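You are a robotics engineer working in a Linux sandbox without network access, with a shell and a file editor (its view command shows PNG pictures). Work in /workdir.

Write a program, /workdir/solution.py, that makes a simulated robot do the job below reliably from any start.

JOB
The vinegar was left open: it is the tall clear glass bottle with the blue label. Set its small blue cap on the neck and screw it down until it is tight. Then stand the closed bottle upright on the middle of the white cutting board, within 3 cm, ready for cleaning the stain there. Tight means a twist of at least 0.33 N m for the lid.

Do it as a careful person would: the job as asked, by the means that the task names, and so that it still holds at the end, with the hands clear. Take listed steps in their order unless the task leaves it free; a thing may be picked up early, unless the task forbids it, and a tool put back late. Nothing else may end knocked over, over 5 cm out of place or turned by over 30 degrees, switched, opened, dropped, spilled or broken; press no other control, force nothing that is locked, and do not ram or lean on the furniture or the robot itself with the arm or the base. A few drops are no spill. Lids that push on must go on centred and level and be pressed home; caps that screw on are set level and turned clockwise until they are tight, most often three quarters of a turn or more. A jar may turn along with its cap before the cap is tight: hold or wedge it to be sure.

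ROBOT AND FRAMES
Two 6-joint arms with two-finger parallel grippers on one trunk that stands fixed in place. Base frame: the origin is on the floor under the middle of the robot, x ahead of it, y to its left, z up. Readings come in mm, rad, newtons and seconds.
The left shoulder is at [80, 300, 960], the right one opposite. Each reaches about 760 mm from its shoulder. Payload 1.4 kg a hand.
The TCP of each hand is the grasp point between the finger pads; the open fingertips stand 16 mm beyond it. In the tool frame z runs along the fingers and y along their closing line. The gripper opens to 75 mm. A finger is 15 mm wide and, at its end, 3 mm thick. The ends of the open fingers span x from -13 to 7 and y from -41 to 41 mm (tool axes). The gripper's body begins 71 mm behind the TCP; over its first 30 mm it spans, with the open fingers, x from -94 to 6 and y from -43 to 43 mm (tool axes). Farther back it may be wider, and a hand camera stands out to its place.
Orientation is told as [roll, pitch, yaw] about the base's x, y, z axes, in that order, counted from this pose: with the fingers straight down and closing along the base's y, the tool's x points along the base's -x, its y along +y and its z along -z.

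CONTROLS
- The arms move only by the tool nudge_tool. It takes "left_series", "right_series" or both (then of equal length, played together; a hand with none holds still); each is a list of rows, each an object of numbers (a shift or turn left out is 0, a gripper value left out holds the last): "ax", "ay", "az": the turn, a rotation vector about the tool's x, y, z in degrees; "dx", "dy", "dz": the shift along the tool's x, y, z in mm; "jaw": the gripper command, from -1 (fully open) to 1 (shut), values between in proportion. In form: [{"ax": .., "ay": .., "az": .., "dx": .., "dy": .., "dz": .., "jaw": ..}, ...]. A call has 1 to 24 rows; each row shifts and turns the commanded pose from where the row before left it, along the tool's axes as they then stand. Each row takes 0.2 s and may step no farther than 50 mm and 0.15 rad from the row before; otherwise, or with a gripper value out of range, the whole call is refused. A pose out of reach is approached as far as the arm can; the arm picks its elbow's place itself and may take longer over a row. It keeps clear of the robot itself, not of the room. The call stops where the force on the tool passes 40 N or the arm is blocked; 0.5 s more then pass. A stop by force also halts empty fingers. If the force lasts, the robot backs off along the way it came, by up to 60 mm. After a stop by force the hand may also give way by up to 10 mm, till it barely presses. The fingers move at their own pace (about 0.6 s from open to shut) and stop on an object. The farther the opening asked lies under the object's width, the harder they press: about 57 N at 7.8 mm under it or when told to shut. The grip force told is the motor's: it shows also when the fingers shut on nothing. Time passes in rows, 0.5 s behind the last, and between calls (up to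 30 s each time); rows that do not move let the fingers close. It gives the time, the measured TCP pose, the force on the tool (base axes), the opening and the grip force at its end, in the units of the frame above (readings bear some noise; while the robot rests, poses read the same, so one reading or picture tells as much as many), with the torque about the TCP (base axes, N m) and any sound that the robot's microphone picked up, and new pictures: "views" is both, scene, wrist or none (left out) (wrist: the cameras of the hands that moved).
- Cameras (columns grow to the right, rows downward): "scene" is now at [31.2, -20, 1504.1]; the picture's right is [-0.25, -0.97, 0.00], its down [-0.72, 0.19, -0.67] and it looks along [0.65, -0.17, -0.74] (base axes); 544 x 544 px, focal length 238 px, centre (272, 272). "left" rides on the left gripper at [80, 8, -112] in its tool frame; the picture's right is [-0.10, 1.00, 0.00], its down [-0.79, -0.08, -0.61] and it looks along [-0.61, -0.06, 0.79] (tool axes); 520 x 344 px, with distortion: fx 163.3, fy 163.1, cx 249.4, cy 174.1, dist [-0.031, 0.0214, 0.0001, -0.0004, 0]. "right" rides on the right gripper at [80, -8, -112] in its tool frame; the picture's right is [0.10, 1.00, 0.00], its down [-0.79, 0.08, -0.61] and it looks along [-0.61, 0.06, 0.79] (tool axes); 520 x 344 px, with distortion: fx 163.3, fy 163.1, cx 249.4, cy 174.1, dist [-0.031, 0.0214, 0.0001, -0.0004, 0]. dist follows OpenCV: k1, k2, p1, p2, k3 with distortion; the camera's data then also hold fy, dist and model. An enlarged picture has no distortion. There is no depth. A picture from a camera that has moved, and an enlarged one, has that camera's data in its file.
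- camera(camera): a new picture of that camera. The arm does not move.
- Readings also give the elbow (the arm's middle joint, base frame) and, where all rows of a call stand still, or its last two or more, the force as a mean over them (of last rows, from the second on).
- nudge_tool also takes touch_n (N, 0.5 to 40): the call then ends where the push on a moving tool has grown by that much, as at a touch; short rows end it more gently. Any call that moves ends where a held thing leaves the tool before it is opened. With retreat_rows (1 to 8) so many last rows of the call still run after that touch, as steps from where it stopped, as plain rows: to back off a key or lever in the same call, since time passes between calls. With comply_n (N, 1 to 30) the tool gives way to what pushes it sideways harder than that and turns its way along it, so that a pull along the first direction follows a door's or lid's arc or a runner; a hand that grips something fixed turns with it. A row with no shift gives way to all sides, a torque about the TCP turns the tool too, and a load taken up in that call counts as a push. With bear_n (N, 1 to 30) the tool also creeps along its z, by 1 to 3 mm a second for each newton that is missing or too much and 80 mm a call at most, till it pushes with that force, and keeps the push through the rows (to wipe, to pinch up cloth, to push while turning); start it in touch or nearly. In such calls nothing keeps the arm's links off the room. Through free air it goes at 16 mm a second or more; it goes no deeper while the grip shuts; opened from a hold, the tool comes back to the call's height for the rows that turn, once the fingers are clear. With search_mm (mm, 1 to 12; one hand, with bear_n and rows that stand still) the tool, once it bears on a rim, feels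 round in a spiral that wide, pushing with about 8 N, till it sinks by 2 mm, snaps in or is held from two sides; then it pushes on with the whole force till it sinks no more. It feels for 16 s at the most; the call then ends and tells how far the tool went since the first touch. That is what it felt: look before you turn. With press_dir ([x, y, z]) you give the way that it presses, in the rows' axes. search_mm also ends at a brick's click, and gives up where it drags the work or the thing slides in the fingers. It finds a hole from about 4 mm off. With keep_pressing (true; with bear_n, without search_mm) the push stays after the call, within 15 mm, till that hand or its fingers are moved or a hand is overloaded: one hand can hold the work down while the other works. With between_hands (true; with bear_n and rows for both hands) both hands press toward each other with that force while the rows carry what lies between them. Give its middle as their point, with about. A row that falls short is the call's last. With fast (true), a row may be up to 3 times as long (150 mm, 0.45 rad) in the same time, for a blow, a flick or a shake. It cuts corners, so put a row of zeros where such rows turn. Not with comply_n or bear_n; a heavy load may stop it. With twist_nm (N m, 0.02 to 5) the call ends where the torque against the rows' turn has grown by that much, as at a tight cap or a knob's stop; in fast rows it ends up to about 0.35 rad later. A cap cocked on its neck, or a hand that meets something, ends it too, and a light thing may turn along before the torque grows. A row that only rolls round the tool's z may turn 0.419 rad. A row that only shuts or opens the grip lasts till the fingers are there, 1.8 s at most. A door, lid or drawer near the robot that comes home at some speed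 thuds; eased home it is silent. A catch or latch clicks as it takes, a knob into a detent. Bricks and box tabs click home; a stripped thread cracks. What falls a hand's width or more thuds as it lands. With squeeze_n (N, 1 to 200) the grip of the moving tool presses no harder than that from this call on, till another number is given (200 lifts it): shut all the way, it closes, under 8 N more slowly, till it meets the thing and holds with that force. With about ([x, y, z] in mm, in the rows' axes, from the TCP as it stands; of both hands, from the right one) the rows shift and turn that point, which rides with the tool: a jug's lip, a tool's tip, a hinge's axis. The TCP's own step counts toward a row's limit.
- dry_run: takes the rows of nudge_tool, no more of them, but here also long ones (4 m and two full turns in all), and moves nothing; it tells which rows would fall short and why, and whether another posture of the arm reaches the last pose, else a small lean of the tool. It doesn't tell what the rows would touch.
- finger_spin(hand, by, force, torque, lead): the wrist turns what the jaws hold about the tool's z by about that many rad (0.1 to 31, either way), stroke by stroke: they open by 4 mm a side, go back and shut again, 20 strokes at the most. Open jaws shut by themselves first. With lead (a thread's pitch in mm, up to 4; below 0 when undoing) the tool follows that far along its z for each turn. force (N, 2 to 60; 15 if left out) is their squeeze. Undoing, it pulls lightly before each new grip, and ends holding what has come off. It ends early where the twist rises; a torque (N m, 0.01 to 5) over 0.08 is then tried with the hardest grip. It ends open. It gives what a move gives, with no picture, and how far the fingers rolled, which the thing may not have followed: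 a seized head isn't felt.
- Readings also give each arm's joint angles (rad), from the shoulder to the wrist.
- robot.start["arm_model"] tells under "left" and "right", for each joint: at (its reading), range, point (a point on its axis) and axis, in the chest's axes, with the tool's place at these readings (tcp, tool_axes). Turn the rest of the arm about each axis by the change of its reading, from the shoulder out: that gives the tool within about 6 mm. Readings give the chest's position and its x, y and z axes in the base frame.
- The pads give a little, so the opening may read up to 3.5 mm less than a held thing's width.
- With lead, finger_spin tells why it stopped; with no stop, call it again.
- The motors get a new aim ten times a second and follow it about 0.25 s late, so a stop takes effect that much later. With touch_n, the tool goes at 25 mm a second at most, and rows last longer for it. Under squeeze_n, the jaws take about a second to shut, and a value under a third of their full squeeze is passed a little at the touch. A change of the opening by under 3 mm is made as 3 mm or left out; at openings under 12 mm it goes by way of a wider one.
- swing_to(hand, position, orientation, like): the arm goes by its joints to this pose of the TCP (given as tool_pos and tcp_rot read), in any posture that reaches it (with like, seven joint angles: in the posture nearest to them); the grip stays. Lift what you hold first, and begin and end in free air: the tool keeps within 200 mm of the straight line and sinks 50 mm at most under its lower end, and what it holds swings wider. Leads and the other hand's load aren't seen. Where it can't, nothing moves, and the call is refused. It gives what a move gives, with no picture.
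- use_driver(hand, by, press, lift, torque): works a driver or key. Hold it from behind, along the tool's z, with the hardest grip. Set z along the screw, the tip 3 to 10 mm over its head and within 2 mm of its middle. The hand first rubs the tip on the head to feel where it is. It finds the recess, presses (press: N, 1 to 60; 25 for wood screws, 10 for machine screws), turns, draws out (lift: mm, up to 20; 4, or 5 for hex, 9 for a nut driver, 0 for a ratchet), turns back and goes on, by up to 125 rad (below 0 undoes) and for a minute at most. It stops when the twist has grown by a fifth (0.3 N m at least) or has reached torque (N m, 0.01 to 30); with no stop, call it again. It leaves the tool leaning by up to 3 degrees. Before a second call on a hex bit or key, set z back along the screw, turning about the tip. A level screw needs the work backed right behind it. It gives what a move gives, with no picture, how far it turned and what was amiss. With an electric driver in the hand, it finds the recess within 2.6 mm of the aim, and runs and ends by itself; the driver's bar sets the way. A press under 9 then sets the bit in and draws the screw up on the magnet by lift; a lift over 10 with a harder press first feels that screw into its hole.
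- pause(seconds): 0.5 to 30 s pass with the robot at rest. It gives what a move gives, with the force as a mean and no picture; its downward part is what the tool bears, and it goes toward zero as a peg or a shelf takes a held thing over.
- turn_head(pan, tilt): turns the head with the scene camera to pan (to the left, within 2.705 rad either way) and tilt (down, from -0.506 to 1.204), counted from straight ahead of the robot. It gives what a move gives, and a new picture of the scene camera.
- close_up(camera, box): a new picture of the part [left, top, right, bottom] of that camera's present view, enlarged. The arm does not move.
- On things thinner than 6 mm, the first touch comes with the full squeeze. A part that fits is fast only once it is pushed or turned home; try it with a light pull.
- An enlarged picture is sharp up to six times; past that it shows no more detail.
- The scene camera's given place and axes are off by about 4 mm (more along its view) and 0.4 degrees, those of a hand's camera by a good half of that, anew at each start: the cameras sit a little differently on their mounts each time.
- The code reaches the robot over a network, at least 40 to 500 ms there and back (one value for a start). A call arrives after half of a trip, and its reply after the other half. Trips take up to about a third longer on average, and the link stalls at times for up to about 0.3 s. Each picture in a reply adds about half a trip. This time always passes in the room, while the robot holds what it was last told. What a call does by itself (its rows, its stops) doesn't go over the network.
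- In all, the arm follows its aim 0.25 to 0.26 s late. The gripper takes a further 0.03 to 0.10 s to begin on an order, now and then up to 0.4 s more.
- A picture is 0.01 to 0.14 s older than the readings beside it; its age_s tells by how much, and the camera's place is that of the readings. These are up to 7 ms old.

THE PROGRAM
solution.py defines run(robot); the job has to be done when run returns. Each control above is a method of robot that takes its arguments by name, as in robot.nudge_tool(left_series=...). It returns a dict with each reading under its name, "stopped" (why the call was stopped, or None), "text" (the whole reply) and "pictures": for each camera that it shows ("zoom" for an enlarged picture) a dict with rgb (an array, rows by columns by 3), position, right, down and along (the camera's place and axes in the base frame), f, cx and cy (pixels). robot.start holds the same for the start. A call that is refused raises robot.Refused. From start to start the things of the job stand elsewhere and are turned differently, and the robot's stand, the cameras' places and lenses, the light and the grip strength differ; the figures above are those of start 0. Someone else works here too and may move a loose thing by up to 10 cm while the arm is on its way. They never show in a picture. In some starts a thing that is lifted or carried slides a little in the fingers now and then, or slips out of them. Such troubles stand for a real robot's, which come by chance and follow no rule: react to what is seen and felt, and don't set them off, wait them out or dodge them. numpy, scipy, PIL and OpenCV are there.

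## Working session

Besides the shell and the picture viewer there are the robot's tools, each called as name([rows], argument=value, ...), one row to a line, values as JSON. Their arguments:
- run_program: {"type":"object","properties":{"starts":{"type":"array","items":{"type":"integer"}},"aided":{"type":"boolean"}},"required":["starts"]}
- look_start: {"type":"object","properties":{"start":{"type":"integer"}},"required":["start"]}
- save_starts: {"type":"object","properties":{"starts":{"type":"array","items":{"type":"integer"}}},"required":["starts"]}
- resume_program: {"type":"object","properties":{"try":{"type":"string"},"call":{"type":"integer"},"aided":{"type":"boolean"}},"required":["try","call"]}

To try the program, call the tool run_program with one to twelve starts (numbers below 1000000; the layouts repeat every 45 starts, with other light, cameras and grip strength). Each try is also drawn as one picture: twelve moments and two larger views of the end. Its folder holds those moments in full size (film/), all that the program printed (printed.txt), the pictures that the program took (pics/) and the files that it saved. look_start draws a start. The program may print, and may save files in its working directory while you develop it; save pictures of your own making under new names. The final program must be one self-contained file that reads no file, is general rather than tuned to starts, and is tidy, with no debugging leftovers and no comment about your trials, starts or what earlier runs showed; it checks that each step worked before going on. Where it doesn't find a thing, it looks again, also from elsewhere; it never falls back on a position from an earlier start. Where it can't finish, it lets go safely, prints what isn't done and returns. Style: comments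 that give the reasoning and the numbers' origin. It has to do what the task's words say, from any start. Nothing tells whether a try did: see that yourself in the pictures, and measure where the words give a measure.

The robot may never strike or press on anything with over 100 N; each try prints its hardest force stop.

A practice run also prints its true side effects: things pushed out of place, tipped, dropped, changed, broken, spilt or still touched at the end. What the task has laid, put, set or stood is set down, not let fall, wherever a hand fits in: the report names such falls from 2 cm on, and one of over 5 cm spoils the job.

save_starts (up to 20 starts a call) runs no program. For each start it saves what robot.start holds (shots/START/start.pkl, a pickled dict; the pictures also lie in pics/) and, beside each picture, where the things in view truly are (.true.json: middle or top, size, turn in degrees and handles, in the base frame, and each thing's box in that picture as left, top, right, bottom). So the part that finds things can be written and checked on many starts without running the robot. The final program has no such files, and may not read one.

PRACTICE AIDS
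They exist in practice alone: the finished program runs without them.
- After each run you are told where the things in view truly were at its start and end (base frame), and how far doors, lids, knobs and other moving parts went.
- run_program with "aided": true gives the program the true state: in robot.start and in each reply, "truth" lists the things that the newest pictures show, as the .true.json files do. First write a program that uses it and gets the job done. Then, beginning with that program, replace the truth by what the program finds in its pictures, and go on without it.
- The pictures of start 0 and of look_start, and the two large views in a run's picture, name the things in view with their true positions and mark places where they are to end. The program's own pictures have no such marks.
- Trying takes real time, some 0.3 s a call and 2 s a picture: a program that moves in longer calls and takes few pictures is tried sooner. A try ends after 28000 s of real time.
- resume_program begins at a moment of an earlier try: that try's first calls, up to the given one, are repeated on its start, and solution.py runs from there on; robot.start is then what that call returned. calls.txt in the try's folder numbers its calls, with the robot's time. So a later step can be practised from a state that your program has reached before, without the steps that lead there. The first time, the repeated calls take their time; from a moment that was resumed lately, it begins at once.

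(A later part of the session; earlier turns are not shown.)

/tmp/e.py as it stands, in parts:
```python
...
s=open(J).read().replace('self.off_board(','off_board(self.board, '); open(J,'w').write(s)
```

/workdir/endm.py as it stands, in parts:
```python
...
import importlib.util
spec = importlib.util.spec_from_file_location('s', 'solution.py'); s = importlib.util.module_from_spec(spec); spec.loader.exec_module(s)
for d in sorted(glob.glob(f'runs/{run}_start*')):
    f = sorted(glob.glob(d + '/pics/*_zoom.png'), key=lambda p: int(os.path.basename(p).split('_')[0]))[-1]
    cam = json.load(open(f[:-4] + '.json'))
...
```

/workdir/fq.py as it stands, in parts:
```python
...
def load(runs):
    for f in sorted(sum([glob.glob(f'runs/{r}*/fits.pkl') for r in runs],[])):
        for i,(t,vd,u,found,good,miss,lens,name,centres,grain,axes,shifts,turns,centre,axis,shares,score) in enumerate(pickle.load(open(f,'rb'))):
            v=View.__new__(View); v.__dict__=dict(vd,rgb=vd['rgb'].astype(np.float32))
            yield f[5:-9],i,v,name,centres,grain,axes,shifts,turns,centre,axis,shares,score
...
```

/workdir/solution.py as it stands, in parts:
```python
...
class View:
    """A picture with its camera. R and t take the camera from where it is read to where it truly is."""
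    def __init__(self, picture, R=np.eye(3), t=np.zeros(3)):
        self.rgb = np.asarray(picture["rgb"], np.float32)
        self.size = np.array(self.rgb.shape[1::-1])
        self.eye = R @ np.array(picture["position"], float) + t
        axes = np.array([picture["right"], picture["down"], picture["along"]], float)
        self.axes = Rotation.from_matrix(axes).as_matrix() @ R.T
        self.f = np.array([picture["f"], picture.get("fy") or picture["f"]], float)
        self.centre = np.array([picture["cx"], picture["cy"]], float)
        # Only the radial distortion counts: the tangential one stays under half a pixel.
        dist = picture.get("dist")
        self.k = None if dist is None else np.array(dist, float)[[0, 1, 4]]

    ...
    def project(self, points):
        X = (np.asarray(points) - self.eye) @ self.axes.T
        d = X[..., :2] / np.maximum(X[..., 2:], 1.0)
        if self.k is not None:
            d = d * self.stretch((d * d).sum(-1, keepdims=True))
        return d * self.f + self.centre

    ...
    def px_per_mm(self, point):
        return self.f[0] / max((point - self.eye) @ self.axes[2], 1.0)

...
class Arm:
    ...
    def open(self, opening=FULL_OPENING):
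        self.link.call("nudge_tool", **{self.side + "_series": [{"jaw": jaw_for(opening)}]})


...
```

View /tmp/m.png

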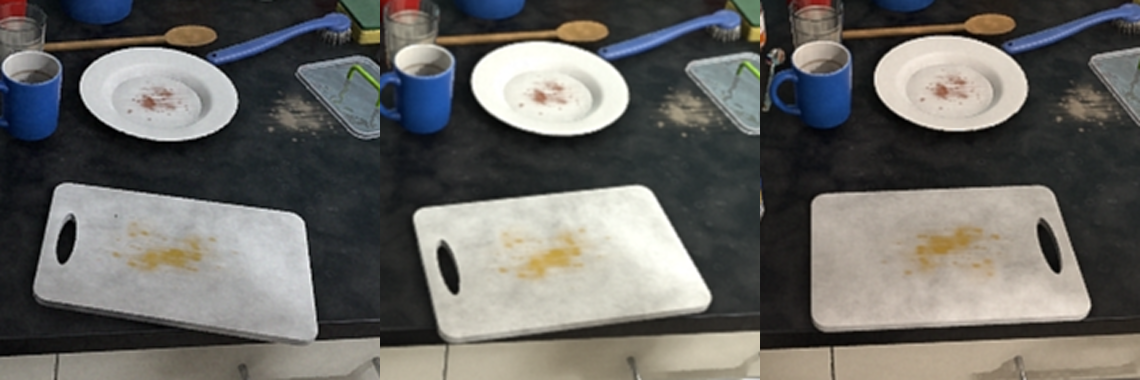

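```bash
cd /workdir && python3 - <<'EOF'
import glob, json, os, numpy as np, cv2, importlib.util
spec = importlib.util.spec_from_file_location('s', 'solution.py'); s = importlib.util.module_from_spec(spec); spec.loader.exec_module(s)
rows=[]
for n,(bx,by) in ((4514,(608,-230)),(4518,(597,-217)),(4519,(554,-121)),(4515,(605,-138))):
    d=f'runs/041_start{n}'
    tiles=[]
    for f in sorted(glob.glob(d + '/pics/*_zoom.png'), key=lambda p: int(os.path.basename(p).split('_')[0])):
        cam = json.load(open(f[:-4] + '.json'))
        if cam['position'][2] < 1400: continue
        im = cv2.imread(f); cam['rgb'] = im[..., ::-1]
        v = s.View(cam)
        u = v.project(np.r_[bx,by, 861]).astype(int); k = int(150 * v.px_per_mm(np.r_[bx,by, 861]))
        if not (k<u[0]<im.shape[1]-k//2): continue
        t=cv2.resize(cv2.getRectSubPix(im, (2 * k, 2 * k), (float(u[0]), float(u[1]))), (230, 230), interpolation=cv2.INTER_CUBIC)
        cv2.putText(t, f'{n} '+os.path.basename(f)[:3], (5, 20), 0, 0.6, (0, 255, 255), 2)
        tiles.append(t)
    tiles=(tiles+[np.zeros_like(tiles[0])]*7)[:7]
    rows.append(np.hstack(tiles))
cv2.imwrite('/tmp/m.png', np.vstack(rows))
EOF
```

```text
(no output)
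```

View /tmp/m.png

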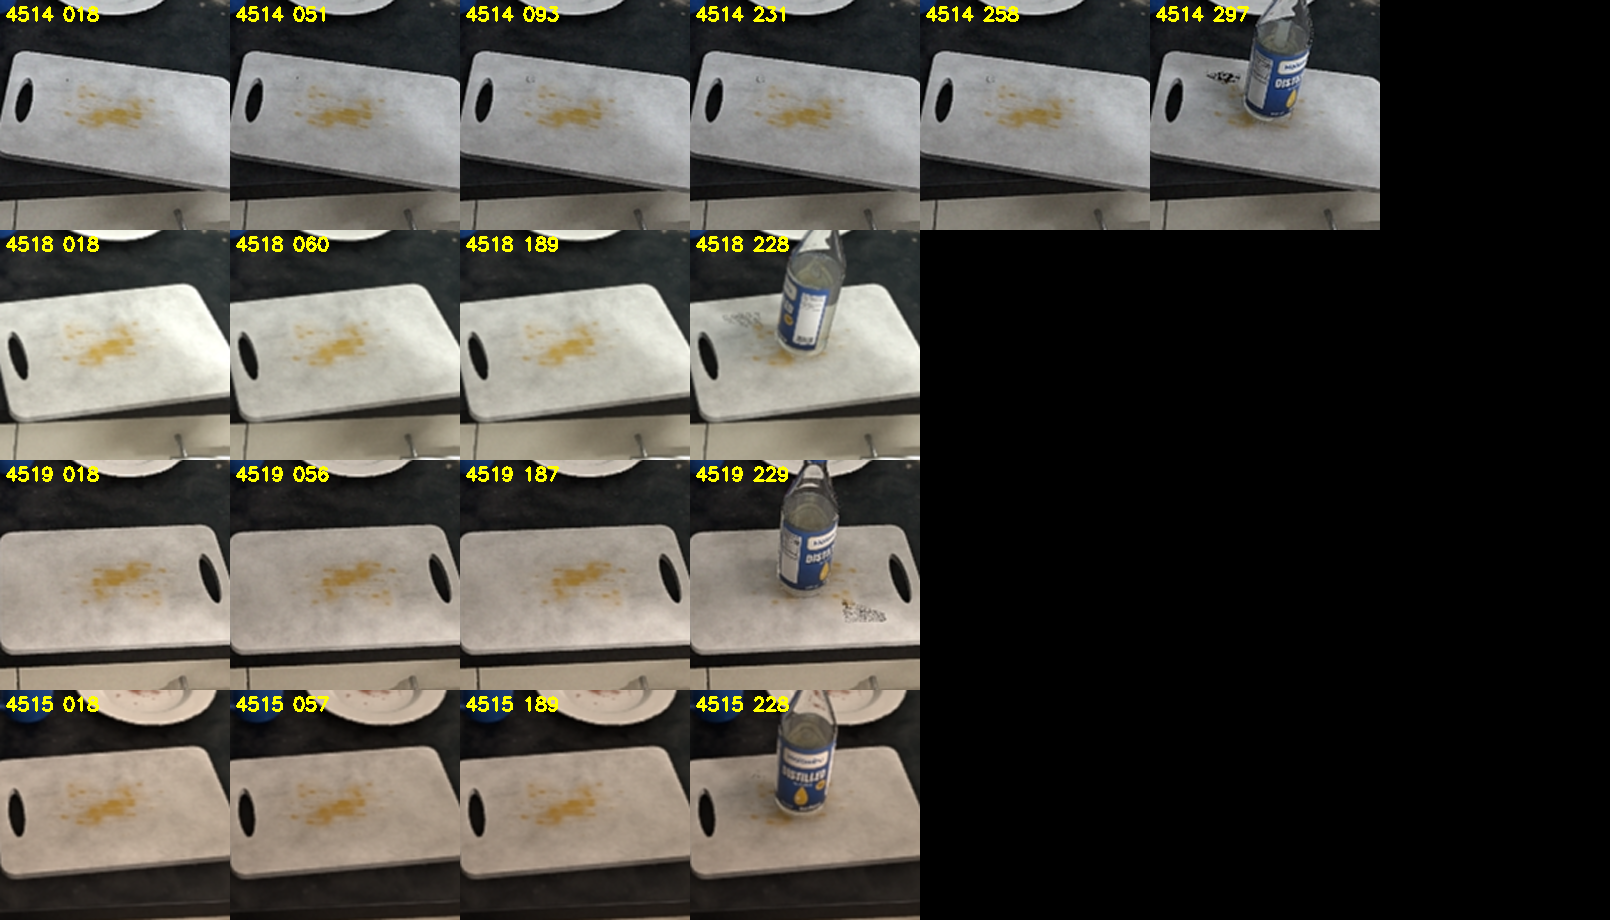

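run_program(starts=[4524,4525,4526,4527,4528,4529,4530,4531,4532,4533,4534,4535])

```text
start 4524: the program ran to its end; ended at 353 s after 235 calls; force stops 0; side effects: none; picture: runs/042_start4524/film.png
truly, at the start (base frame, mm): condiment bottle middle [749.0, 60.0, 966.0], turned 68.0 degrees; board top [709.0, -296.0, 861.0], turned -94.0 degrees; plastic board middle [709.0, -296.0, 855.0], turned -94.0 degrees; lid middle [670.0, 130.0, 859.0], turned -90.0 degrees
truly, at the end (base frame, mm): condiment bottle middle [712.0, -298.0, 977.0], turned 29.0 degrees; board top [709.0, -296.0, 861.0], turned -94.0 degrees
truly, parts that move: kettle switch turns from 0 (shut) to 14 (open) degrees: 0 at the start, 0 to 0 on the way, 0 at the end; right pot cupboard door turns from 0 (shut) to 108 (open) degrees: 0 at the start, 0 to 0 on the way, 0 at the end; left pot cupboard door turns from 0 (shut) to 108 (open) degrees: 0 at the start, 0 to 0 on the way, 0 at the end; top drawer unit drawer slides from 0 (shut) to 663 (open) mm: 0 at the start, 0 to 0 on the way, 0 at the end; second drawer unit drawer slides from 0 (shut) to 663 (open) mm: 0 at the start, 0 to 0 on the way, 0 at the end
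Done: the bottle is closed tight and stands on the middle of the board.

start 4525: the program ran to its end; ended at 207 s after 165 calls; force stops 0; side effects: none; picture: runs/042_start4525/film.png
truly, at the start (base frame, mm): condiment bottle middle [564.0, 53.0, 966.0], turned 57.0 degrees; board top [626.0, -156.0, 861.0], turned 90.0 degrees; lid middle [620.0, 180.0, 859.0], turned -90.0 degrees; plastic board middle [626.0, -156.0, 855.0], turned 90.0 degrees
truly, at the end (base frame, mm): condiment bottle middle [631.0, -151.0, 977.0], turned 37.0 degrees; board top [626.0, -156.0, 861.0], turned 90.0 degrees
truly, parts that move: kettle switch turns from 0 (shut) to 14 (open) degrees: 0 at the start, 0 to 0 on the way, 0 at the end; right pot cupboard door turns from 0 (shut) to 108 (open) degrees: 0 at the start, 0 to 0 on the way, 0 at the end; top drawer unit drawer slides from 0 (shut) to 663 (open) mm: 0 at the start, 0 to 0 on the way, 0 at the end
Done: the bottle is closed tight and stands on the middle of the board.

start 4526: the program ran to its end; ended at 319 s after 238 calls; force stops 0; side effects: none; picture: runs/042_start4526/film.png
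truly, at the start (base frame, mm): condiment bottle middle [704.0, 56.0, 966.0], turned -16.0 degrees; board top [665.0, -174.0, 861.0], turned 98.0 degrees; lid middle [670.0, 180.0, 859.0], turned -90.0 degrees; plastic board middle [665.0, -174.0, 855.0], turned 98.0 degrees
truly, at the end (base frame, mm): condiment bottle middle [658.0, -186.0, 977.0], turned -25.0 degrees; board top [665.0, -174.0, 861.0], turned 98.0 degrees
truly, parts that move: kettle switch turns from 0 (shut) to 14 (open) degrees: 0 at the start, 0 to 0 on the way, 0 at the end; right pot cupboard door turns from 0 (shut) to 108 (open) degrees: 0 at the start, 0 to 0 on the way, 0 at the end; left pot cupboard door turns from 0 (shut) to 108 (open) degrees: 0 at the start, 0 to 0 on the way, 0 at the end; top drawer unit drawer slides from 0 (shut) to 663 (open) mm: 0 at the start, 0 to 0 on the way, 0 at the end
Setback: the bottle slipped from the fingers.
Done: the bottle is closed tight and stands on the middle of the board.

start 4527: the program ran to its end; ended at 366 s after 245 calls; force stops 0; side effects: none; picture: runs/042_start4527/film.png
truly, at the start (base frame, mm): condiment bottle middle [754.0, 22.0, 966.0], turned -35.0 degrees; board top [698.0, -286.0, 861.0], turned 99.0 degrees; plastic board middle [698.0, -286.0, 855.0], turned 99.0 degrees; lid middle [670.0, 130.0, 859.0], turned -90.0 degrees
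truly, at the end (base frame, mm): condiment bottle middle [699.0, -286.0, 977.0], turned -66.0 degrees; board top [698.0, -286.0, 861.0], turned 99.0 degrees
truly, parts that move: kettle switch turns from 0 (shut) to 14 (open) degrees: 0 at the start, 0 to 0 on the way, 0 at the end; right pot cupboard door turns from 0 (shut) to 108 (open) degrees: 0 at the start, 0 to 0 on the way, 0 at the end; left pot cupboard door turns from 0 (shut) to 108 (open) degrees: 0 at the start, 0 to 0 on the way, 0 at the end; top drawer unit drawer slides from 0 (shut) to 663 (open) mm: 0 at the start, 0 to 0 on the way, 0 at the end; second drawer unit drawer slides from 0 (shut) to 663 (open) mm: 0 at the start, 0 to 0 on the way, 0 at the end
Done: the bottle is closed tight and stands on the middle of the board.

start 4528: the program ran to its end; ended at 243 s after 170 calls; force stops 0; side effects: none; picture: runs/042_start4528/film.png
truly, at the start (base frame, mm): condiment bottle middle [603.0, 33.0, 966.0], turned 74.0 degrees; board top [690.0, -180.0, 861.0], turned -90.0 degrees; lid middle [670.0, 180.0, 859.0], turned -90.0 degrees; plastic board middle [690.0, -180.0, 855.0], turned -90.0 degrees
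truly, at the end (base frame, mm): condiment bottle middle [691.0, -177.0, 977.0], turned 52.0 degrees; board top [690.0, -180.0, 861.0], turned -90.0 degrees
truly, parts that move: kettle switch turns from 0 (shut) to 14 (open) degrees: 0 at the start, 0 to 0 on the way, 0 at the end; right pot cupboard door turns from 0 (shut) to 108 (open) degrees: 0 at the start, 0 to 0 on the way, 0 at the end; top drawer unit drawer slides from 0 (shut) to 663 (open) mm: 0 at the start, 0 to 0 on the way, 0 at the end; second drawer unit drawer slides from 0 (shut) to 663 (open) mm: 0 at the start, 0 to 0 on the way, 0 at the end
Done: the bottle is closed tight and stands on the middle of the board.

start 4529: the program ran to its end; ended at 635 s after 412 calls; force stops 0; side effects: vinegar bottle/cap on the floor; vinegar bottle broken; spilled 359 ml or g; vinegar bottle was dropped, not set down; something was spilt; picture: runs/042_start4529/film.png
truly, at the start (base frame, mm): condiment bottle middle [692.0, 113.0, 966.0], turned 31.0 degrees; board top [601.0, -122.0, 861.0], turned -102.0 degrees; lid middle [620.0, 230.0, 859.0], turned -90.0 degrees; plastic board middle [601.0, -122.0, 855.0], turned -102.0 degrees
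truly, at the end (base frame, mm): condiment bottle middle [8235.0, -30036.0, -59904.0], turned -20.0 degrees; board top [601.0, -122.0, 861.0], turned -102.0 degrees
truly, parts that move: kettle switch turns from 0 (shut) to 14 (open) degrees: 0 at the start, 0 to 0 on the way, 0 at the end; top drawer unit drawer slides from 0 (shut) to 663 (open) mm: 0 at the start, 0 to 0 on the way, 0 at the end; right pot cupboard door turns from 0 (shut) to 108 (open) degrees: 0 at the start, 0 to 0 on the way, 0 at the end
Setback: stopped (right hand): the held thing left the tool; the commanded pose is now the measured one.
Setback: the bottle is not to be seen.
Setback: the bottle is not to be seen.
Setback: the bottle is not to be seen.
Setback: the bottle is not to be seen.
Setback: the bottle is not to be seen.
Setback: the bottle is not to be seen.
Setback: the bottle is not to be seen.
Setback: the bottle is not to be seen.
Setback: the bottle is not to be seen.
Setback: the bottle is not to be seen.
Setback: the bottle is not to be seen.
Not done: the bottle does not stand on the middle of the board.

start 4530: the program ran to its end; ended at 281 s after 216 calls; force stops 0; side effects: none; picture: runs/042_start4530/film.png
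truly, at the start (base frame, mm): condiment bottle middle [669.0, 110.0, 966.0], turned 174.0 degrees; board top [620.0, -226.0, 861.0], turned -67.0 degrees; plastic board middle [620.0, -226.0, 855.0], turned -67.0 degrees; lid middle [620.0, 180.0, 859.0], turned -90.0 degrees
truly, at the end (base frame, mm): condiment bottle middle [628.0, -220.0, 977.0], turned 143.0 degrees; board top [620.0, -226.0, 861.0], turned -67.0 degrees
truly, parts that move: kettle switch turns from 0 (shut) to 14 (open) degrees: 0 at the start, 0 to 0 on the way, 0 at the end; right pot cupboard door turns from 0 (shut) to 108 (open) degrees: 0 at the start, 0 to 0 on the way, 0 at the end; top drawer unit drawer slides from 0 (shut) to 663 (open) mm: 0 at the start, 0 to 0 on the way, 0 at the end; second drawer unit drawer slides from 0 (shut) to 663 (open) mm: 0 at the start, 0 to 0 on the way, 0 at the end
Done: the bottle is closed tight and stands on the middle of the board.

start 4531: the program ran to its end; ended at 413 s after 262 calls; force stops 0; side effects: none; picture: runs/042_start4531/film.png
truly, at the start (base frame, mm): condiment bottle middle [696.0, 150.0, 966.0], turned -130.0 degrees; board top [626.0, -83.0, 861.0], turned 83.0 degrees; lid middle [620.0, 180.0, 859.0], turned -90.0 degrees; plastic board middle [626.0, -83.0, 855.0], turned 83.0 degrees
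truly, at the end (base frame, mm): condiment bottle middle [631.0, -77.0, 977.0], turned -152.0 degrees; board top [626.0, -83.0, 861.0], turned 82.0 degrees
truly, parts that move: kettle switch turns from 0 (shut) to 14 (open) degrees: 0 at the start, 0 to 0 on the way, 0 at the end; right pot cupboard door turns from 0 (shut) to 108 (open) degrees: 0 at the start, 0 to 0 on the way, 0 at the end; left pot cupboard door turns from 0 (shut) to 108 (open) degrees: 0 at the start, 0 to 0 on the way, 0 at the end; top drawer unit drawer slides from 0 (shut) to 663 (open) mm: 0 at the start, 0 to 0 on the way, 0 at the end
Setback: stopped (left hand): the held thing left the tool; the commanded pose is now the measured one.
Done: the bottle is closed tight and stands on the middle of the board.

start 4532: the program ran to its end; ended at 298 s after 232 calls; force stops 0; side effects: none; picture: runs/042_start4532/film.png
truly, at the start (base frame, mm): condiment bottle middle [651.0, 37.0, 966.0], turned -45.0 degrees; plastic board middle [568.0, -355.0, 855.0], turned -90.0 degrees; lid middle [570.0, 130.0, 859.0], turned -90.0 degrees; top drawer unit drawer middle [773.0, -390.0, 726.0], slid to 0.0 (shut 0.0, open 663.0); left pot cupboard door middle [489.0, 359.0, 460.0], turned to 0.0 degrees (shut 0.0, open 108.0)
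truly, at the end (base frame, mm): condiment bottle middle [575.0, -355.0, 977.0], turned -72.0 degrees; board top [568.0, -355.0, 861.0], turned -91.0 degrees; plastic board middle [568.0, -355.0, 855.0], turned -91.0 degrees; lid middle [575.0, -355.0, 1089.0], turned -24.0 degrees
truly, parts that move: top drawer unit drawer slides from 0 (shut) to 663 (open) mm: 0 at the start, 0 to 0 on the way, 0 at the end; left pot cupboard door turns from 0 (shut) to 108 (open) degrees: 0 at the start, 0 to 0 on the way, 0 at the end; kettle switch turns from 0 (shut) to 14 (open) degrees: 0 at the start, 0 to 0 on the way, 0 at the end; right pot cupboard door turns from 0 (shut) to 108 (open) degrees: 0 at the start, 0 to 0 on the way, 0 at the end; second drawer unit drawer slides from 0 (shut) to 663 (open) mm: 0 at the start, 0 to 0 on the way, 0 at the end
Setback: the bottle slipped from the fingers.
Done: the bottle is closed tight and stands on the middle of the board.

start 4533: the program ran to its end; ended at 284 s after 207 calls; force stops 0; side effects: none; picture: runs/042_start4533/film.png
truly, at the start (base frame, mm): condiment bottle middle [666.0, 46.0, 966.0], turned 160.0 degrees; board top [618.0, -222.0, 861.0], turned 75.0 degrees; plastic board middle [618.0, -222.0, 855.0], turned 75.0 degrees; lid middle [620.0, 180.0, 859.0], turned -90.0 degrees
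truly, at the end (base frame, mm): condiment bottle middle [622.0, -222.0, 977.0], turned 134.0 degrees; board top [618.0, -222.0, 861.0], turned 75.0 degrees
truly, parts that move: kettle switch turns from 0 (shut) to 14 (open) degrees: 0 at the start, 0 to 0 on the way, 0 at the end; right pot cupboard door turns from 0 (shut) to 108 (open) degrees: 0 at the start, 0 to 0 on the way, 0 at the end; top drawer unit drawer slides from 0 (shut) to 663 (open) mm: 0 at the start, 0 to 0 on the way, 0 at the end; second drawer unit drawer slides from 0 (shut) to 663 (open) mm: 0 at the start, 0 to 0 on the way, 0 at the end
Done: the bottle is closed tight and stands on the middle of the board.

start 4534: the program ran to its end; ended at 271 s after 205 calls; force stops 0; side effects: none; picture: runs/042_start4534/film.png
truly, at the start (base frame, mm): condiment bottle middle [552.0, 111.0, 966.0], turned 12.0 degrees; board top [574.0, -240.0, 861.0], turned -118.0 degrees; plastic board middle [574.0, -240.0, 855.0], turned -118.0 degrees; lid middle [570.0, 180.0, 859.0], turned -90.0 degrees; top drawer unit drawer middle [773.0, -340.0, 726.0], slid to 0.0 (shut 0.0, open 663.0); left pot cupboard door middle [489.0, 409.0, 460.0], turned to 0.0 degrees (shut 0.0, open 108.0)
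truly, at the end (base frame, mm): condiment bottle middle [580.0, -237.0, 977.0], turned -18.0 degrees; board top [574.0, -240.0, 861.0], turned -118.0 degrees; plastic board middle [574.0, -240.0, 855.0], turned -118.0 degrees; lid middle [580.0, -237.0, 1089.0], turned -44.0 degrees
truly, parts that move: top drawer unit drawer slides from 0 (shut) to 663 (open) mm: 0 at the start, 0 to 0 on the way, 0 at the end; left pot cupboard door turns from 0 (shut) to 108 (open) degrees: 0 at the start, 0 to 0 on the way, 0 at the end; kettle switch turns from 0 (shut) to 14 (open) degrees: 0 at the start, 0 to 0 on the way, 0 at the end; right pot cupboard door turns from 0 (shut) to 108 (open) degrees: 0 at the start, 0 to 0 on the way, 0 at the end; second drawer unit drawer slides from 0 (shut) to 663 (open) mm: 0 at the start, 0 to 0 on the way, 0 at the end
Done: the bottle is closed tight and stands on the middle of the board.

start 4535: the program ran to its end; ended at 262 s after 211 calls; force stops 0; side effects: none; picture: runs/042_start4535/film.png
truly, at the start (base frame, mm): condiment bottle middle [698.0, 28.0, 966.0], turned 155.0 degrees; board top [665.0, -232.0, 861.0], turned 95.0 degrees; lid middle [620.0, 180.0, 859.0], turned -90.0 degrees; plastic board middle [665.0, -232.0, 855.0], turned 95.0 degrees
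truly, at the end (base frame, mm): condiment bottle middle [666.0, -237.0, 977.0], turned 122.0 degrees; board top [665.0, -232.0, 861.0], turned 95.0 degrees
truly, parts that move: kettle switch turns from 0 (shut) to 14 (open) degrees: 0 at the start, 0 to 0 on the way, 0 at the end; right pot cupboard door turns from 0 (shut) to 108 (open) degrees: 0 at the start, 0 to 0 on the way, 0 at the end; top drawer unit drawer slides from 0 (shut) to 663 (open) mm: 0 at the start, 0 to 0 on the way, 0 at the end; second drawer unit drawer slides from 0 (shut) to 663 (open) mm: 0 at the start, 0 to 0 on the way, 0 at the end
Done: the bottle is closed tight and stands on the middle of the board.
```

View /workdir/runs/042_start4529/film.png

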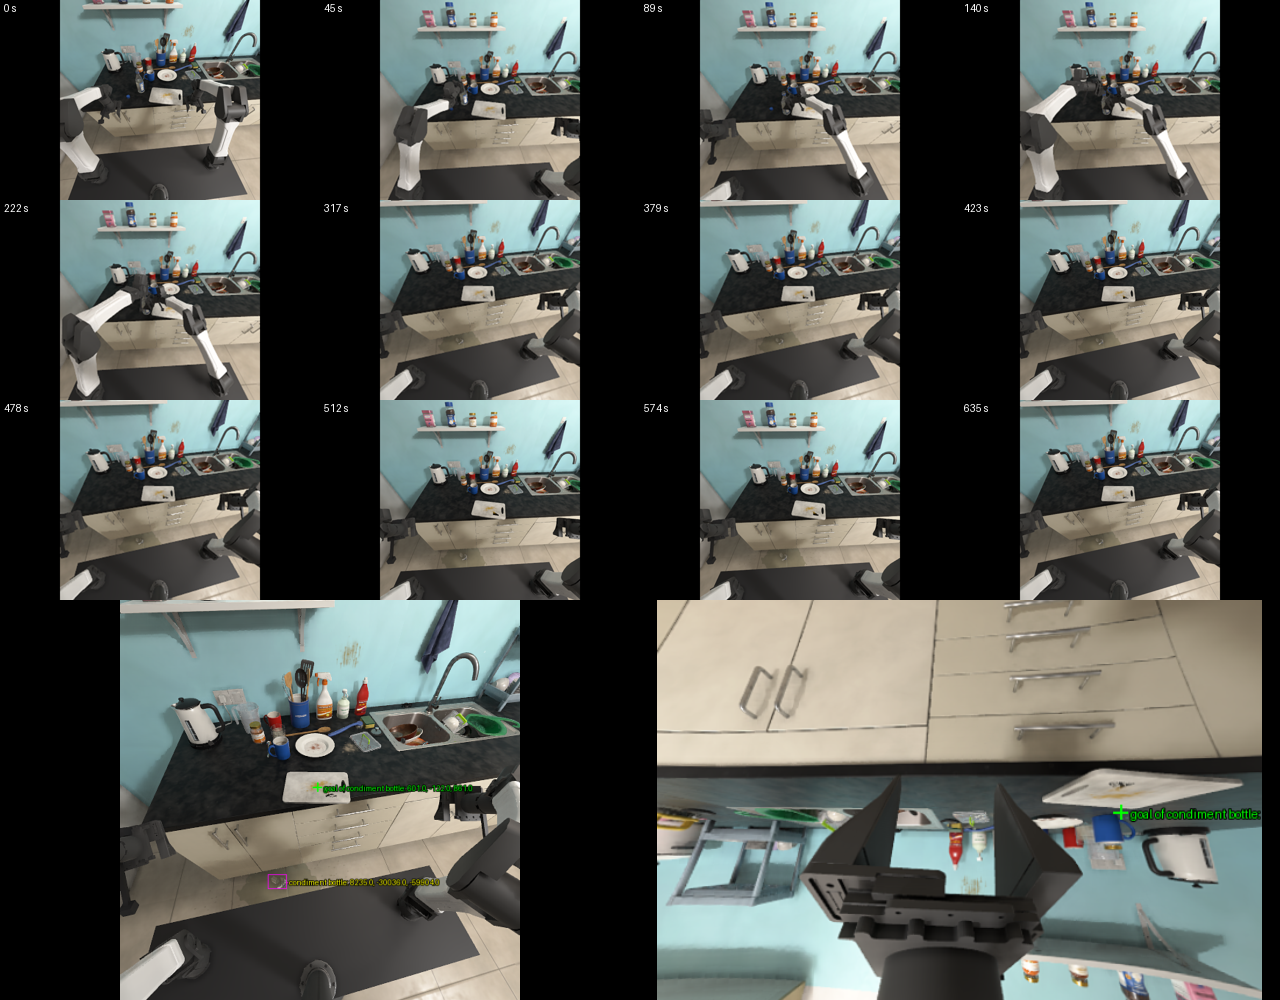

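```bash
cd /workdir && sed -n 150,215p runs/042_start4529/calls.txt | cut -c1-200; cat mk.py; cat src/dbg.py; grep -n "DBG" src/*.py | cut -c1-220
```

```text
150 222.1 s nudge_tool
151 223.9 s nudge_tool
152 225.1 s nudge_tool
153 225.4 s camera
154 225.8 s close_up
155 226.3 s close_up
156 227.6 s nudge_tool
157 230.0 s nudge_tool
158 231.8 s nudge_tool
159 235.8 s nudge_tool
160 237.0 s nudge_tool
161 239.6 s nudge_tool
162 241.5 s nudge_tool
163 247.1 s nudge_tool
164 248.4 s turn_head
165 248.8 s close_up
166 249.3 s close_up
167 256.5 s nudge_tool
168 256.8 s camera
169 257.2 s close_up
170 259.2 s nudge_tool
171 259.5 s camera
172 259.9 s close_up
173 261.9 s nudge_tool
174 263.6 s nudge_tool
175 266.1 s nudge_tool
176 267.8 s nudge_tool
177 269.5 s nudge_tool
178 270.6 s swing_to
179 271.6 s swing_to
180 272.6 s swing_to
181 273.6 s swing_to
182 274.7 s swing_to
183 275.5 s swing_to
184 276.8 s pause
185 278.2 s nudge_tool
186 279.1 s swing_to
187 280.2 s nudge_tool
188 282.0 s nudge_tool
189 283.0 s nudge_tool
190 285.4 s nudge_tool
191 287.2 s nudge_tool
192 292.6 s nudge_tool
193 293.9 s turn_head
194 294.4 s close_up
195 294.8 s close_up
196 297.9 s turn_head
197 298.4 s close_up
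198 298.8 s close_up
199 303.0 s nudge_tool
200 303.2 s camera
201 303.7 s close_up
202 304.2 s close_up
203 307.3 s nudge_tool
204 312.0 s nudge_tool
205 312.3 s camera
206 312.7 s close_up
207 313.1 s close_up
208 316.6 s nudge_tool
209 319.0 s nudge_tool
210 320.8 s nudge_tool
211 321.8 s nudge_tool
212 323.6 s nudge_tool
213 324.9 s turn_head
214 325.5 s close_up
215 325.9 s close_up
import sys,pickle,re
P=['src/p0_head.py','src/dbg.py','src/p1_view.py','src/p2_arm.py','src/p3_scene.py','src/p4_job.py']
if sys.argv[1:]==['final']:
    src=''.join(open(f).read() for f in P if 'dbg' not in f)
    src=''.join(l[6:] if l.startswith('#FINAL') else l for l in src.splitlines(True) if not l.rstrip().endswith('# DBG'))
else:
    src=''.join(open(f).read() for f in P)
    if len(sys.argv)==2: src+=open(sys.argv[1]).read()
    elif len(sys.argv)>2:
        b=pickle.load(open(f'runs/{sys.argv[1]}/states.pkl','rb'))[sys.argv[2]]
        body=open(sys.argv[3]).read() if len(sys.argv)>3 else 'def go(job): job.work()\n'
        src+='\nSTATE=%r\n'%b+body+'def run(robot):\n    try: go(restore(robot))\n    finally: dump()\n'
open('solution.py','w').write(src); compile(src,'s','exec')

import pickle
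np.set_printoptions(precision=2,suppress=True,linewidth=200)
_LOG=open('log.txt','w'); FITS=[]; SCENES=[]; STATES={}; MOVES=[]; LAST=[]; FOUND=[]; NOHEAD=False; FUZZ={}
def log(*a): print(*a,file=_LOG,flush=True)
def sounds(r): return [l for l in r['text'].split('\n') if not l.startswith(('time_s','left_','right_','chest','head pan','left joints allow','right joints allow','scene','truth','taken')) and 'picture' not in l] or ''
def movelog(a,p,R,miss):
    p1,R1=a.pose(); r=a.link.reading; z=R1[:,2]
    log(f"{a.link.calls} {r['time_s']:.0f}s {a.side[0]}",p1.round(0),'h%.0f l%.0f'%(np.degrees(np.arctan2(z[1],z[0])),np.degrees(np.arccos(-z[2]))),'e',(p1-p).round(1),'a',np.degrees(rotvec(R1@R.T)).round(1),'ld %.1f'%a.load,'Fz',a.read('ft_force')[2],'Tz',a.read('torque')[2],'o',a.read('opening'),'el %.2f'%a.read('joint angles')[3] if a.read('joint angles')[3]<0.75 else '','MISS %.0f'%miss if miss>1 else '',sounds(r))
def tr(link,tag=''):
    if not link.reading.get('truth'): return
    T=link.call('camera',camera='scene')['truth']
    log('   TRUE',tag,*[(o['name'][:3],o['centre'],o['yaw'],o['tilt']) for o in T if o['name'] in('condiment bottle','plastic board') or o['name']=='lid' and o['size'][0]<40])
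def fuzz(link): pass
def pack(v): return dict(v.__dict__,rgb=v.rgb.astype(np.uint8))
def dump():
    pickle.dump([(t,pack(v),*r) for t,v,*r in FITS],open('fits.pkl','wb')); pickle.dump([(t,pack(v)) for t,v in SCENES],open('scenes.pkl','wb'))
def ck(job,tag):
    arm=lambda a:{k:(v.__dict__ if isinstance(v,Chain) else v) for k,v in a.__dict__.items() if k not in('link','picture')}
    STATES[str(job.link.calls)]=pickle.dumps(dict(calls=job.link.calls,left=arm(job.left),right=arm(job.right),job={k:v for k,v in job.__dict__.items() if k not in('link','left','right')}|{'lifted':None}))
    log('== CK',tag,'call',job.link.calls); pickle.dump(STATES,open('states.pkl','wb'))
def restore(robot):
    s=pickle.loads(STATE); job=Job.__new__(Job); job.__dict__.update(s['job']); job.link=Link(robot); job.link.calls=s['calls']
    for side in('left','right'):
        a=Arm.__new__(Arm); a.__dict__.update(s[side]); a.link=job.link; setattr(job,side,a)
        for k in('as_read','actual'):
            c=Chain.__new__(Chain); c.__dict__=s[side][k]; setattr(a,k,c)
    return job
src/p1_view.py:208:    LAST[:] = view, u, found, good, miss, [len(e) - 1 for e in edges]  # DBG
src/p1_view.py:227:        if len(fits) == 1 or fits[-1][2].mean() > max(f[2].mean() for f in fits[:-1]): kept = list(LAST)  # DBG
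src/p1_view.py:232:    FITS.append(('%s %.2f' % (shape.__name__[:-6], score), *kept, shape.__name__, centres, grain, axes, shifts, turns, centre, axis, shares, score))  # DBG
src/p1_view.py:233:    log('  fit', len(FITS) - 1, shape.__name__[:-6], centre, centre - centres.mean(0), np.degrees(axis[:2]), '%.2f' % score, shares)  # DBG
src/p2_arm.py:144:        self.calls = 0  # DBG
src/p2_arm.py:147:        fuzz(self)  # DBG
src/p2_arm.py:153:        self.calls += 1  # DBG
src/p2_arm.py:257:        log('cal', self.side, np.degrees(error), np.degrees(offset), 'mid %.2f %.2f' % (middle, match))  # DBG
src/p2_arm.py:275:        self.miss = miss  # DBG
src/p2_arm.py:282:            log('STOP', self.link.reading['text'])  # DBG
src/p2_arm.py:301:        movelog(self, *poses[-1], self.miss)  # DBG
src/p2_arm.py:335:        movelog(self, p, R, self.miss)  # DBG
src/p2_arm.py:345:        log('grip', self.side, self.read('opening'), self.read('gripper_force'), self.pose()[0].round(1), sounds(self.link.reading))  # DBG
src/p2_arm.py:353:        log('open', self.side, self.read('opening'), self.pose()[0].round(1), sounds(self.link.reading))  # DBG
src/p3_scene.py:37:    log('  board score %.2f' % best)  # DBG
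src/p3_scene.py:61:            FOUND.append((shape.__name__, centres, score))  # DBG
src/p3_scene.py:62:    log('  %s score %.2f' % (shape.__name__, best[0]))  # DBG
src/p4_job.py:97:        if not NOHEAD: yield self.head_views(-0.05, 0.75)  # DBG
src/p4_job.py:98:        if not NOHEAD: yield self.head_views(-0.2, 0.9)  # DBG
src/p4_job.py:110:            SCENES.extend((self.link.calls, v[0]) for v in views[-2:])  # DBG
src/p4_job.py:122:                log('SURVEY edge', self.edge, 'board', self.board[0], 'ring', self.ring, 'capped', self.capped, 'cap', self.cap)  # DBG
src/p4_job.py:123:                tr(self.link, 'survey')  # DBG
src/p4_job.py:227:        tr(self.link, 'took bottle')  # DBG
src/p4_job.py:252:        tr(self.link, 'lifted')  # DBG
src/p4_job.py:257:        tr(self.link, 'carried')  # DBG
src/p4_job.py:260:        tr(self.link, 'lowered')  # DBG
src/p4_job.py:271:        log('  carry on?', p, arm.read("opening"), off_board(self.board, p))  # DBG
src/p4_job.py:273:        if arm.read("opening") > MOUTH_R and (FUZZ.get('edge') or -20 < off_board(self.board, p) < BODY_R + 20):  # DBG
src/p4_job.py:294:        tr(self.link, 'set down')  # DBG
src/p4_job.py:313:        ck(self, 'fetch %s' % spot)  # DBG
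src/p4_job.py:325:        ck(self, 'deliver')  # DBG
src/p4_job.py:352:        ck(self, 'pick')  # DBG
src/p4_job.py:376:        tr(self.link, 'picked')  # DBG
src/p4_job.py:389:        log('  held', self.held, self.held_axis)  # DBG
src/p4_job.py:441:            tr(self.link, 'above')  # DBG
src/p4_job.py:450:            log('  seated?', '%.1f %.1f' % (height, tilt_of(R @ self.held_axis)))  # DBG
src/p4_job.py:451:            tr(self.link, 'seated')  # DBG
src/p4_job.py:501:            log('  twist %.0f %.2f' % (heading, twist))  # DBG
src/p4_job.py:508:        tr(self.link, 'stroke')  # DBG
src/p4_job.py:527:        log('  closed?', '%.1f %.1f' % (height, tilt_of(axis)))  # DBG
src/p4_job.py:533:        ck(self, 'close')  # DBG
src/p4_job.py:543:        log('  span', hold, first, last)  # DBG
src/p4_job.py:550:        ck(self, 'seated')  # DBG
src/p4_job.py:598:                log('SETBACK', setback)  # DBG
src/p4_job.py:599:                tr(self.link, 'setback')  # DBG
src/p4_job.py:600:                ck(self, 'setback')  # DBG
src/p4_job.py:617:            log('SETBACK in let_go', setback)  # DBG
src/p4_job.py:621:    try:  # DBG
src/p4_job.py:622:        Job(robot).work()  # DBG
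src/p4_job.py:623:    finally:  # DBG
src/p4_job.py:624:        dump()  # DBG
```

```bash
cd /workdir && cp solution.py /tmp/final_v42.py && cp -r src src_v42 && cat > solution.py <<'EOF'
import numpy as np
def show(tag, r):
    T = [(o['name'][:6], o['centre'], o.get('yaw'), o.get('tilt')) for o in r.get('truth') or [] if o['name'] in ('condiment bottle', 'plastic board')]
    print(tag, r['time_s'], r['right_tool_pos'], r['right_tcp_rot'], 'F', r['right_ft_force'], 'o', r['right_opening'], r['right_gripper_force'], r.get('stopped'), T)
def run(robot):
    show('start', robot.start)
    print(robot.start['text'])
    for i in range(3):
        r = robot.camera(camera='scene'); show('cam', r)
    r = robot.camera(camera='right')
    r = robot.close_up(camera='scene', box=[200, 220, 360, 380])
    r = robot.pause(seconds=0.5); show('pause', r)
    r = robot.camera(camera='scene'); show('cam', r)
    r = robot.nudge_tool(right_series=[{'jaw': -1}], views='scene'); show('open', r); print(r['text'])
    r = robot.close_up(camera='scene', box=[200, 220, 360, 380])
    for i in range(3):
        r = robot.camera(camera='scene'); show('cam', r)
EOF
```

```text
(no output)
```

resume_program(try="042_start4529", call=183, aided=true)

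```text
start 4529: the program crashed; ended at 276 s after 1 calls; force stops 0; side effects: vinegar bottle/cap on the floor; vinegar bottle broken; spilled 359 ml or g; vinegar bottle was dropped, not set down; something was spilt; picture: runs/043_start4529/film.png
truly, at the start (base frame, mm): condiment bottle middle [692.0, 113.0, 966.0], turned 31.0 degrees; board top [601.0, -122.0, 861.0], turned -102.0 degrees; lid middle [620.0, 230.0, 859.0], turned -90.0 degrees; plastic board middle [601.0, -122.0, 855.0], turned -102.0 degrees
truly, at the end (base frame, mm): condiment bottle middle [483.0, 226.0, 862.0], turned 149.0 degrees; board top [601.0, -122.0, 861.0], turned -102.0 degrees; lid middle [510.0, 326.0, 901.0], turned 126.0 degrees; plastic board middle [601.0, -122.0, 855.0], turned -102.0 degrees; mug middle [860.0, 30.0, 897.0], turned 110.0 degrees; teaspoon middle [940.0, 90.0, 857.0], turned -5.0 degrees; lunch plate middle [900.0, -170.0, 862.0], turned -90.0 degrees; tumbler middle [1000.0, 20.0, 896.0], turned -90.0 degrees
truly, parts that move: kettle switch turns from 0 (shut) to 14 (open) degrees: 0 at the start, 0 to 0 on the way, 0 at the end; top drawer unit drawer slides from 0 (shut) to 663 (open) mm: 0 at the start, 0 to 0 on the way, 0 at the end; right pot cupboard door turns from 0 (shut) to 108 (open) degrees: 0 at the start, 0 to 0 on the way, 0 at the end
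start 275.5 [593.5, 66.6, 1059.4] [-0.573, -1.433, 1.309] F [0.5, 1.1, 0.2] o 0.0 46.3 stopped (right hand): the held thing left the tool; the commanded pose is now the measured one [('condim', [577.0, 204.0, 883.0], -20.0, 90), ('plasti', [601.0, -122.0, 855.0], -102.0, 0)]
time_s: 275.5
left_tool_pos: [314.4, 394.1, 972.9]
left_tcp_rot: [0.014, -0.539, 0.147]
left_ft_force: [0.3, -0.6, 0.0]
left_torque: [-0.02, 0.01, 0.02]
left_opening: 75.1
left_gripper_force: 0.0
left_joint angles: [-0.387, -0.328, 0.0, 2.171, 0.77, 1.461, -0.208]
left_elbow: [-0.0, 275.0, 1210.0]
right_tool_pos: [593.5, 66.6, 1059.4]
right_tcp_rot: [-0.573, -1.433, 1.309]
right_ft_force: [0.5, 1.1, 0.2]
right_torque: [-0.02, -0.02, -0.02]
right_opening: 0.0
right_gripper_force: 46.3
right_joint angles: [0.565, 0.593, 0.0, 1.41, -0.314, 1.403, -0.094]
right_elbow: [201.0, -210.1, 1179.1]
chest position: [-0.0, 0.2, 960.2]
chest axes: [[1.0, 0.0, 0.0], [0.0, 1.0, 0.0], [0.0, 0.0, 1.0]]
head pan, tilt: [-0.049, 0.75]
heard: thud
stopped (right hand): the held thing left the tool; the commanded pose is now the measured one
Traceback (most recent call last):
  File "solution.py", line 9, in run
    r = robot.camera(camera='scene'); show('cam', r)
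                                      ~~~~^^^^^^^^^^
  File "solution.py", line 4, in show
    print(tag, r['time_s'], r['right_tool_pos'], r['right_tcp_rot'], 'F', r['right_ft_force'], 'o', r['right_opening'], r['right_gripper_force'], r.get('stopped'), T)
               ~^^^^^^^^^^
KeyError: 'time_s'
```

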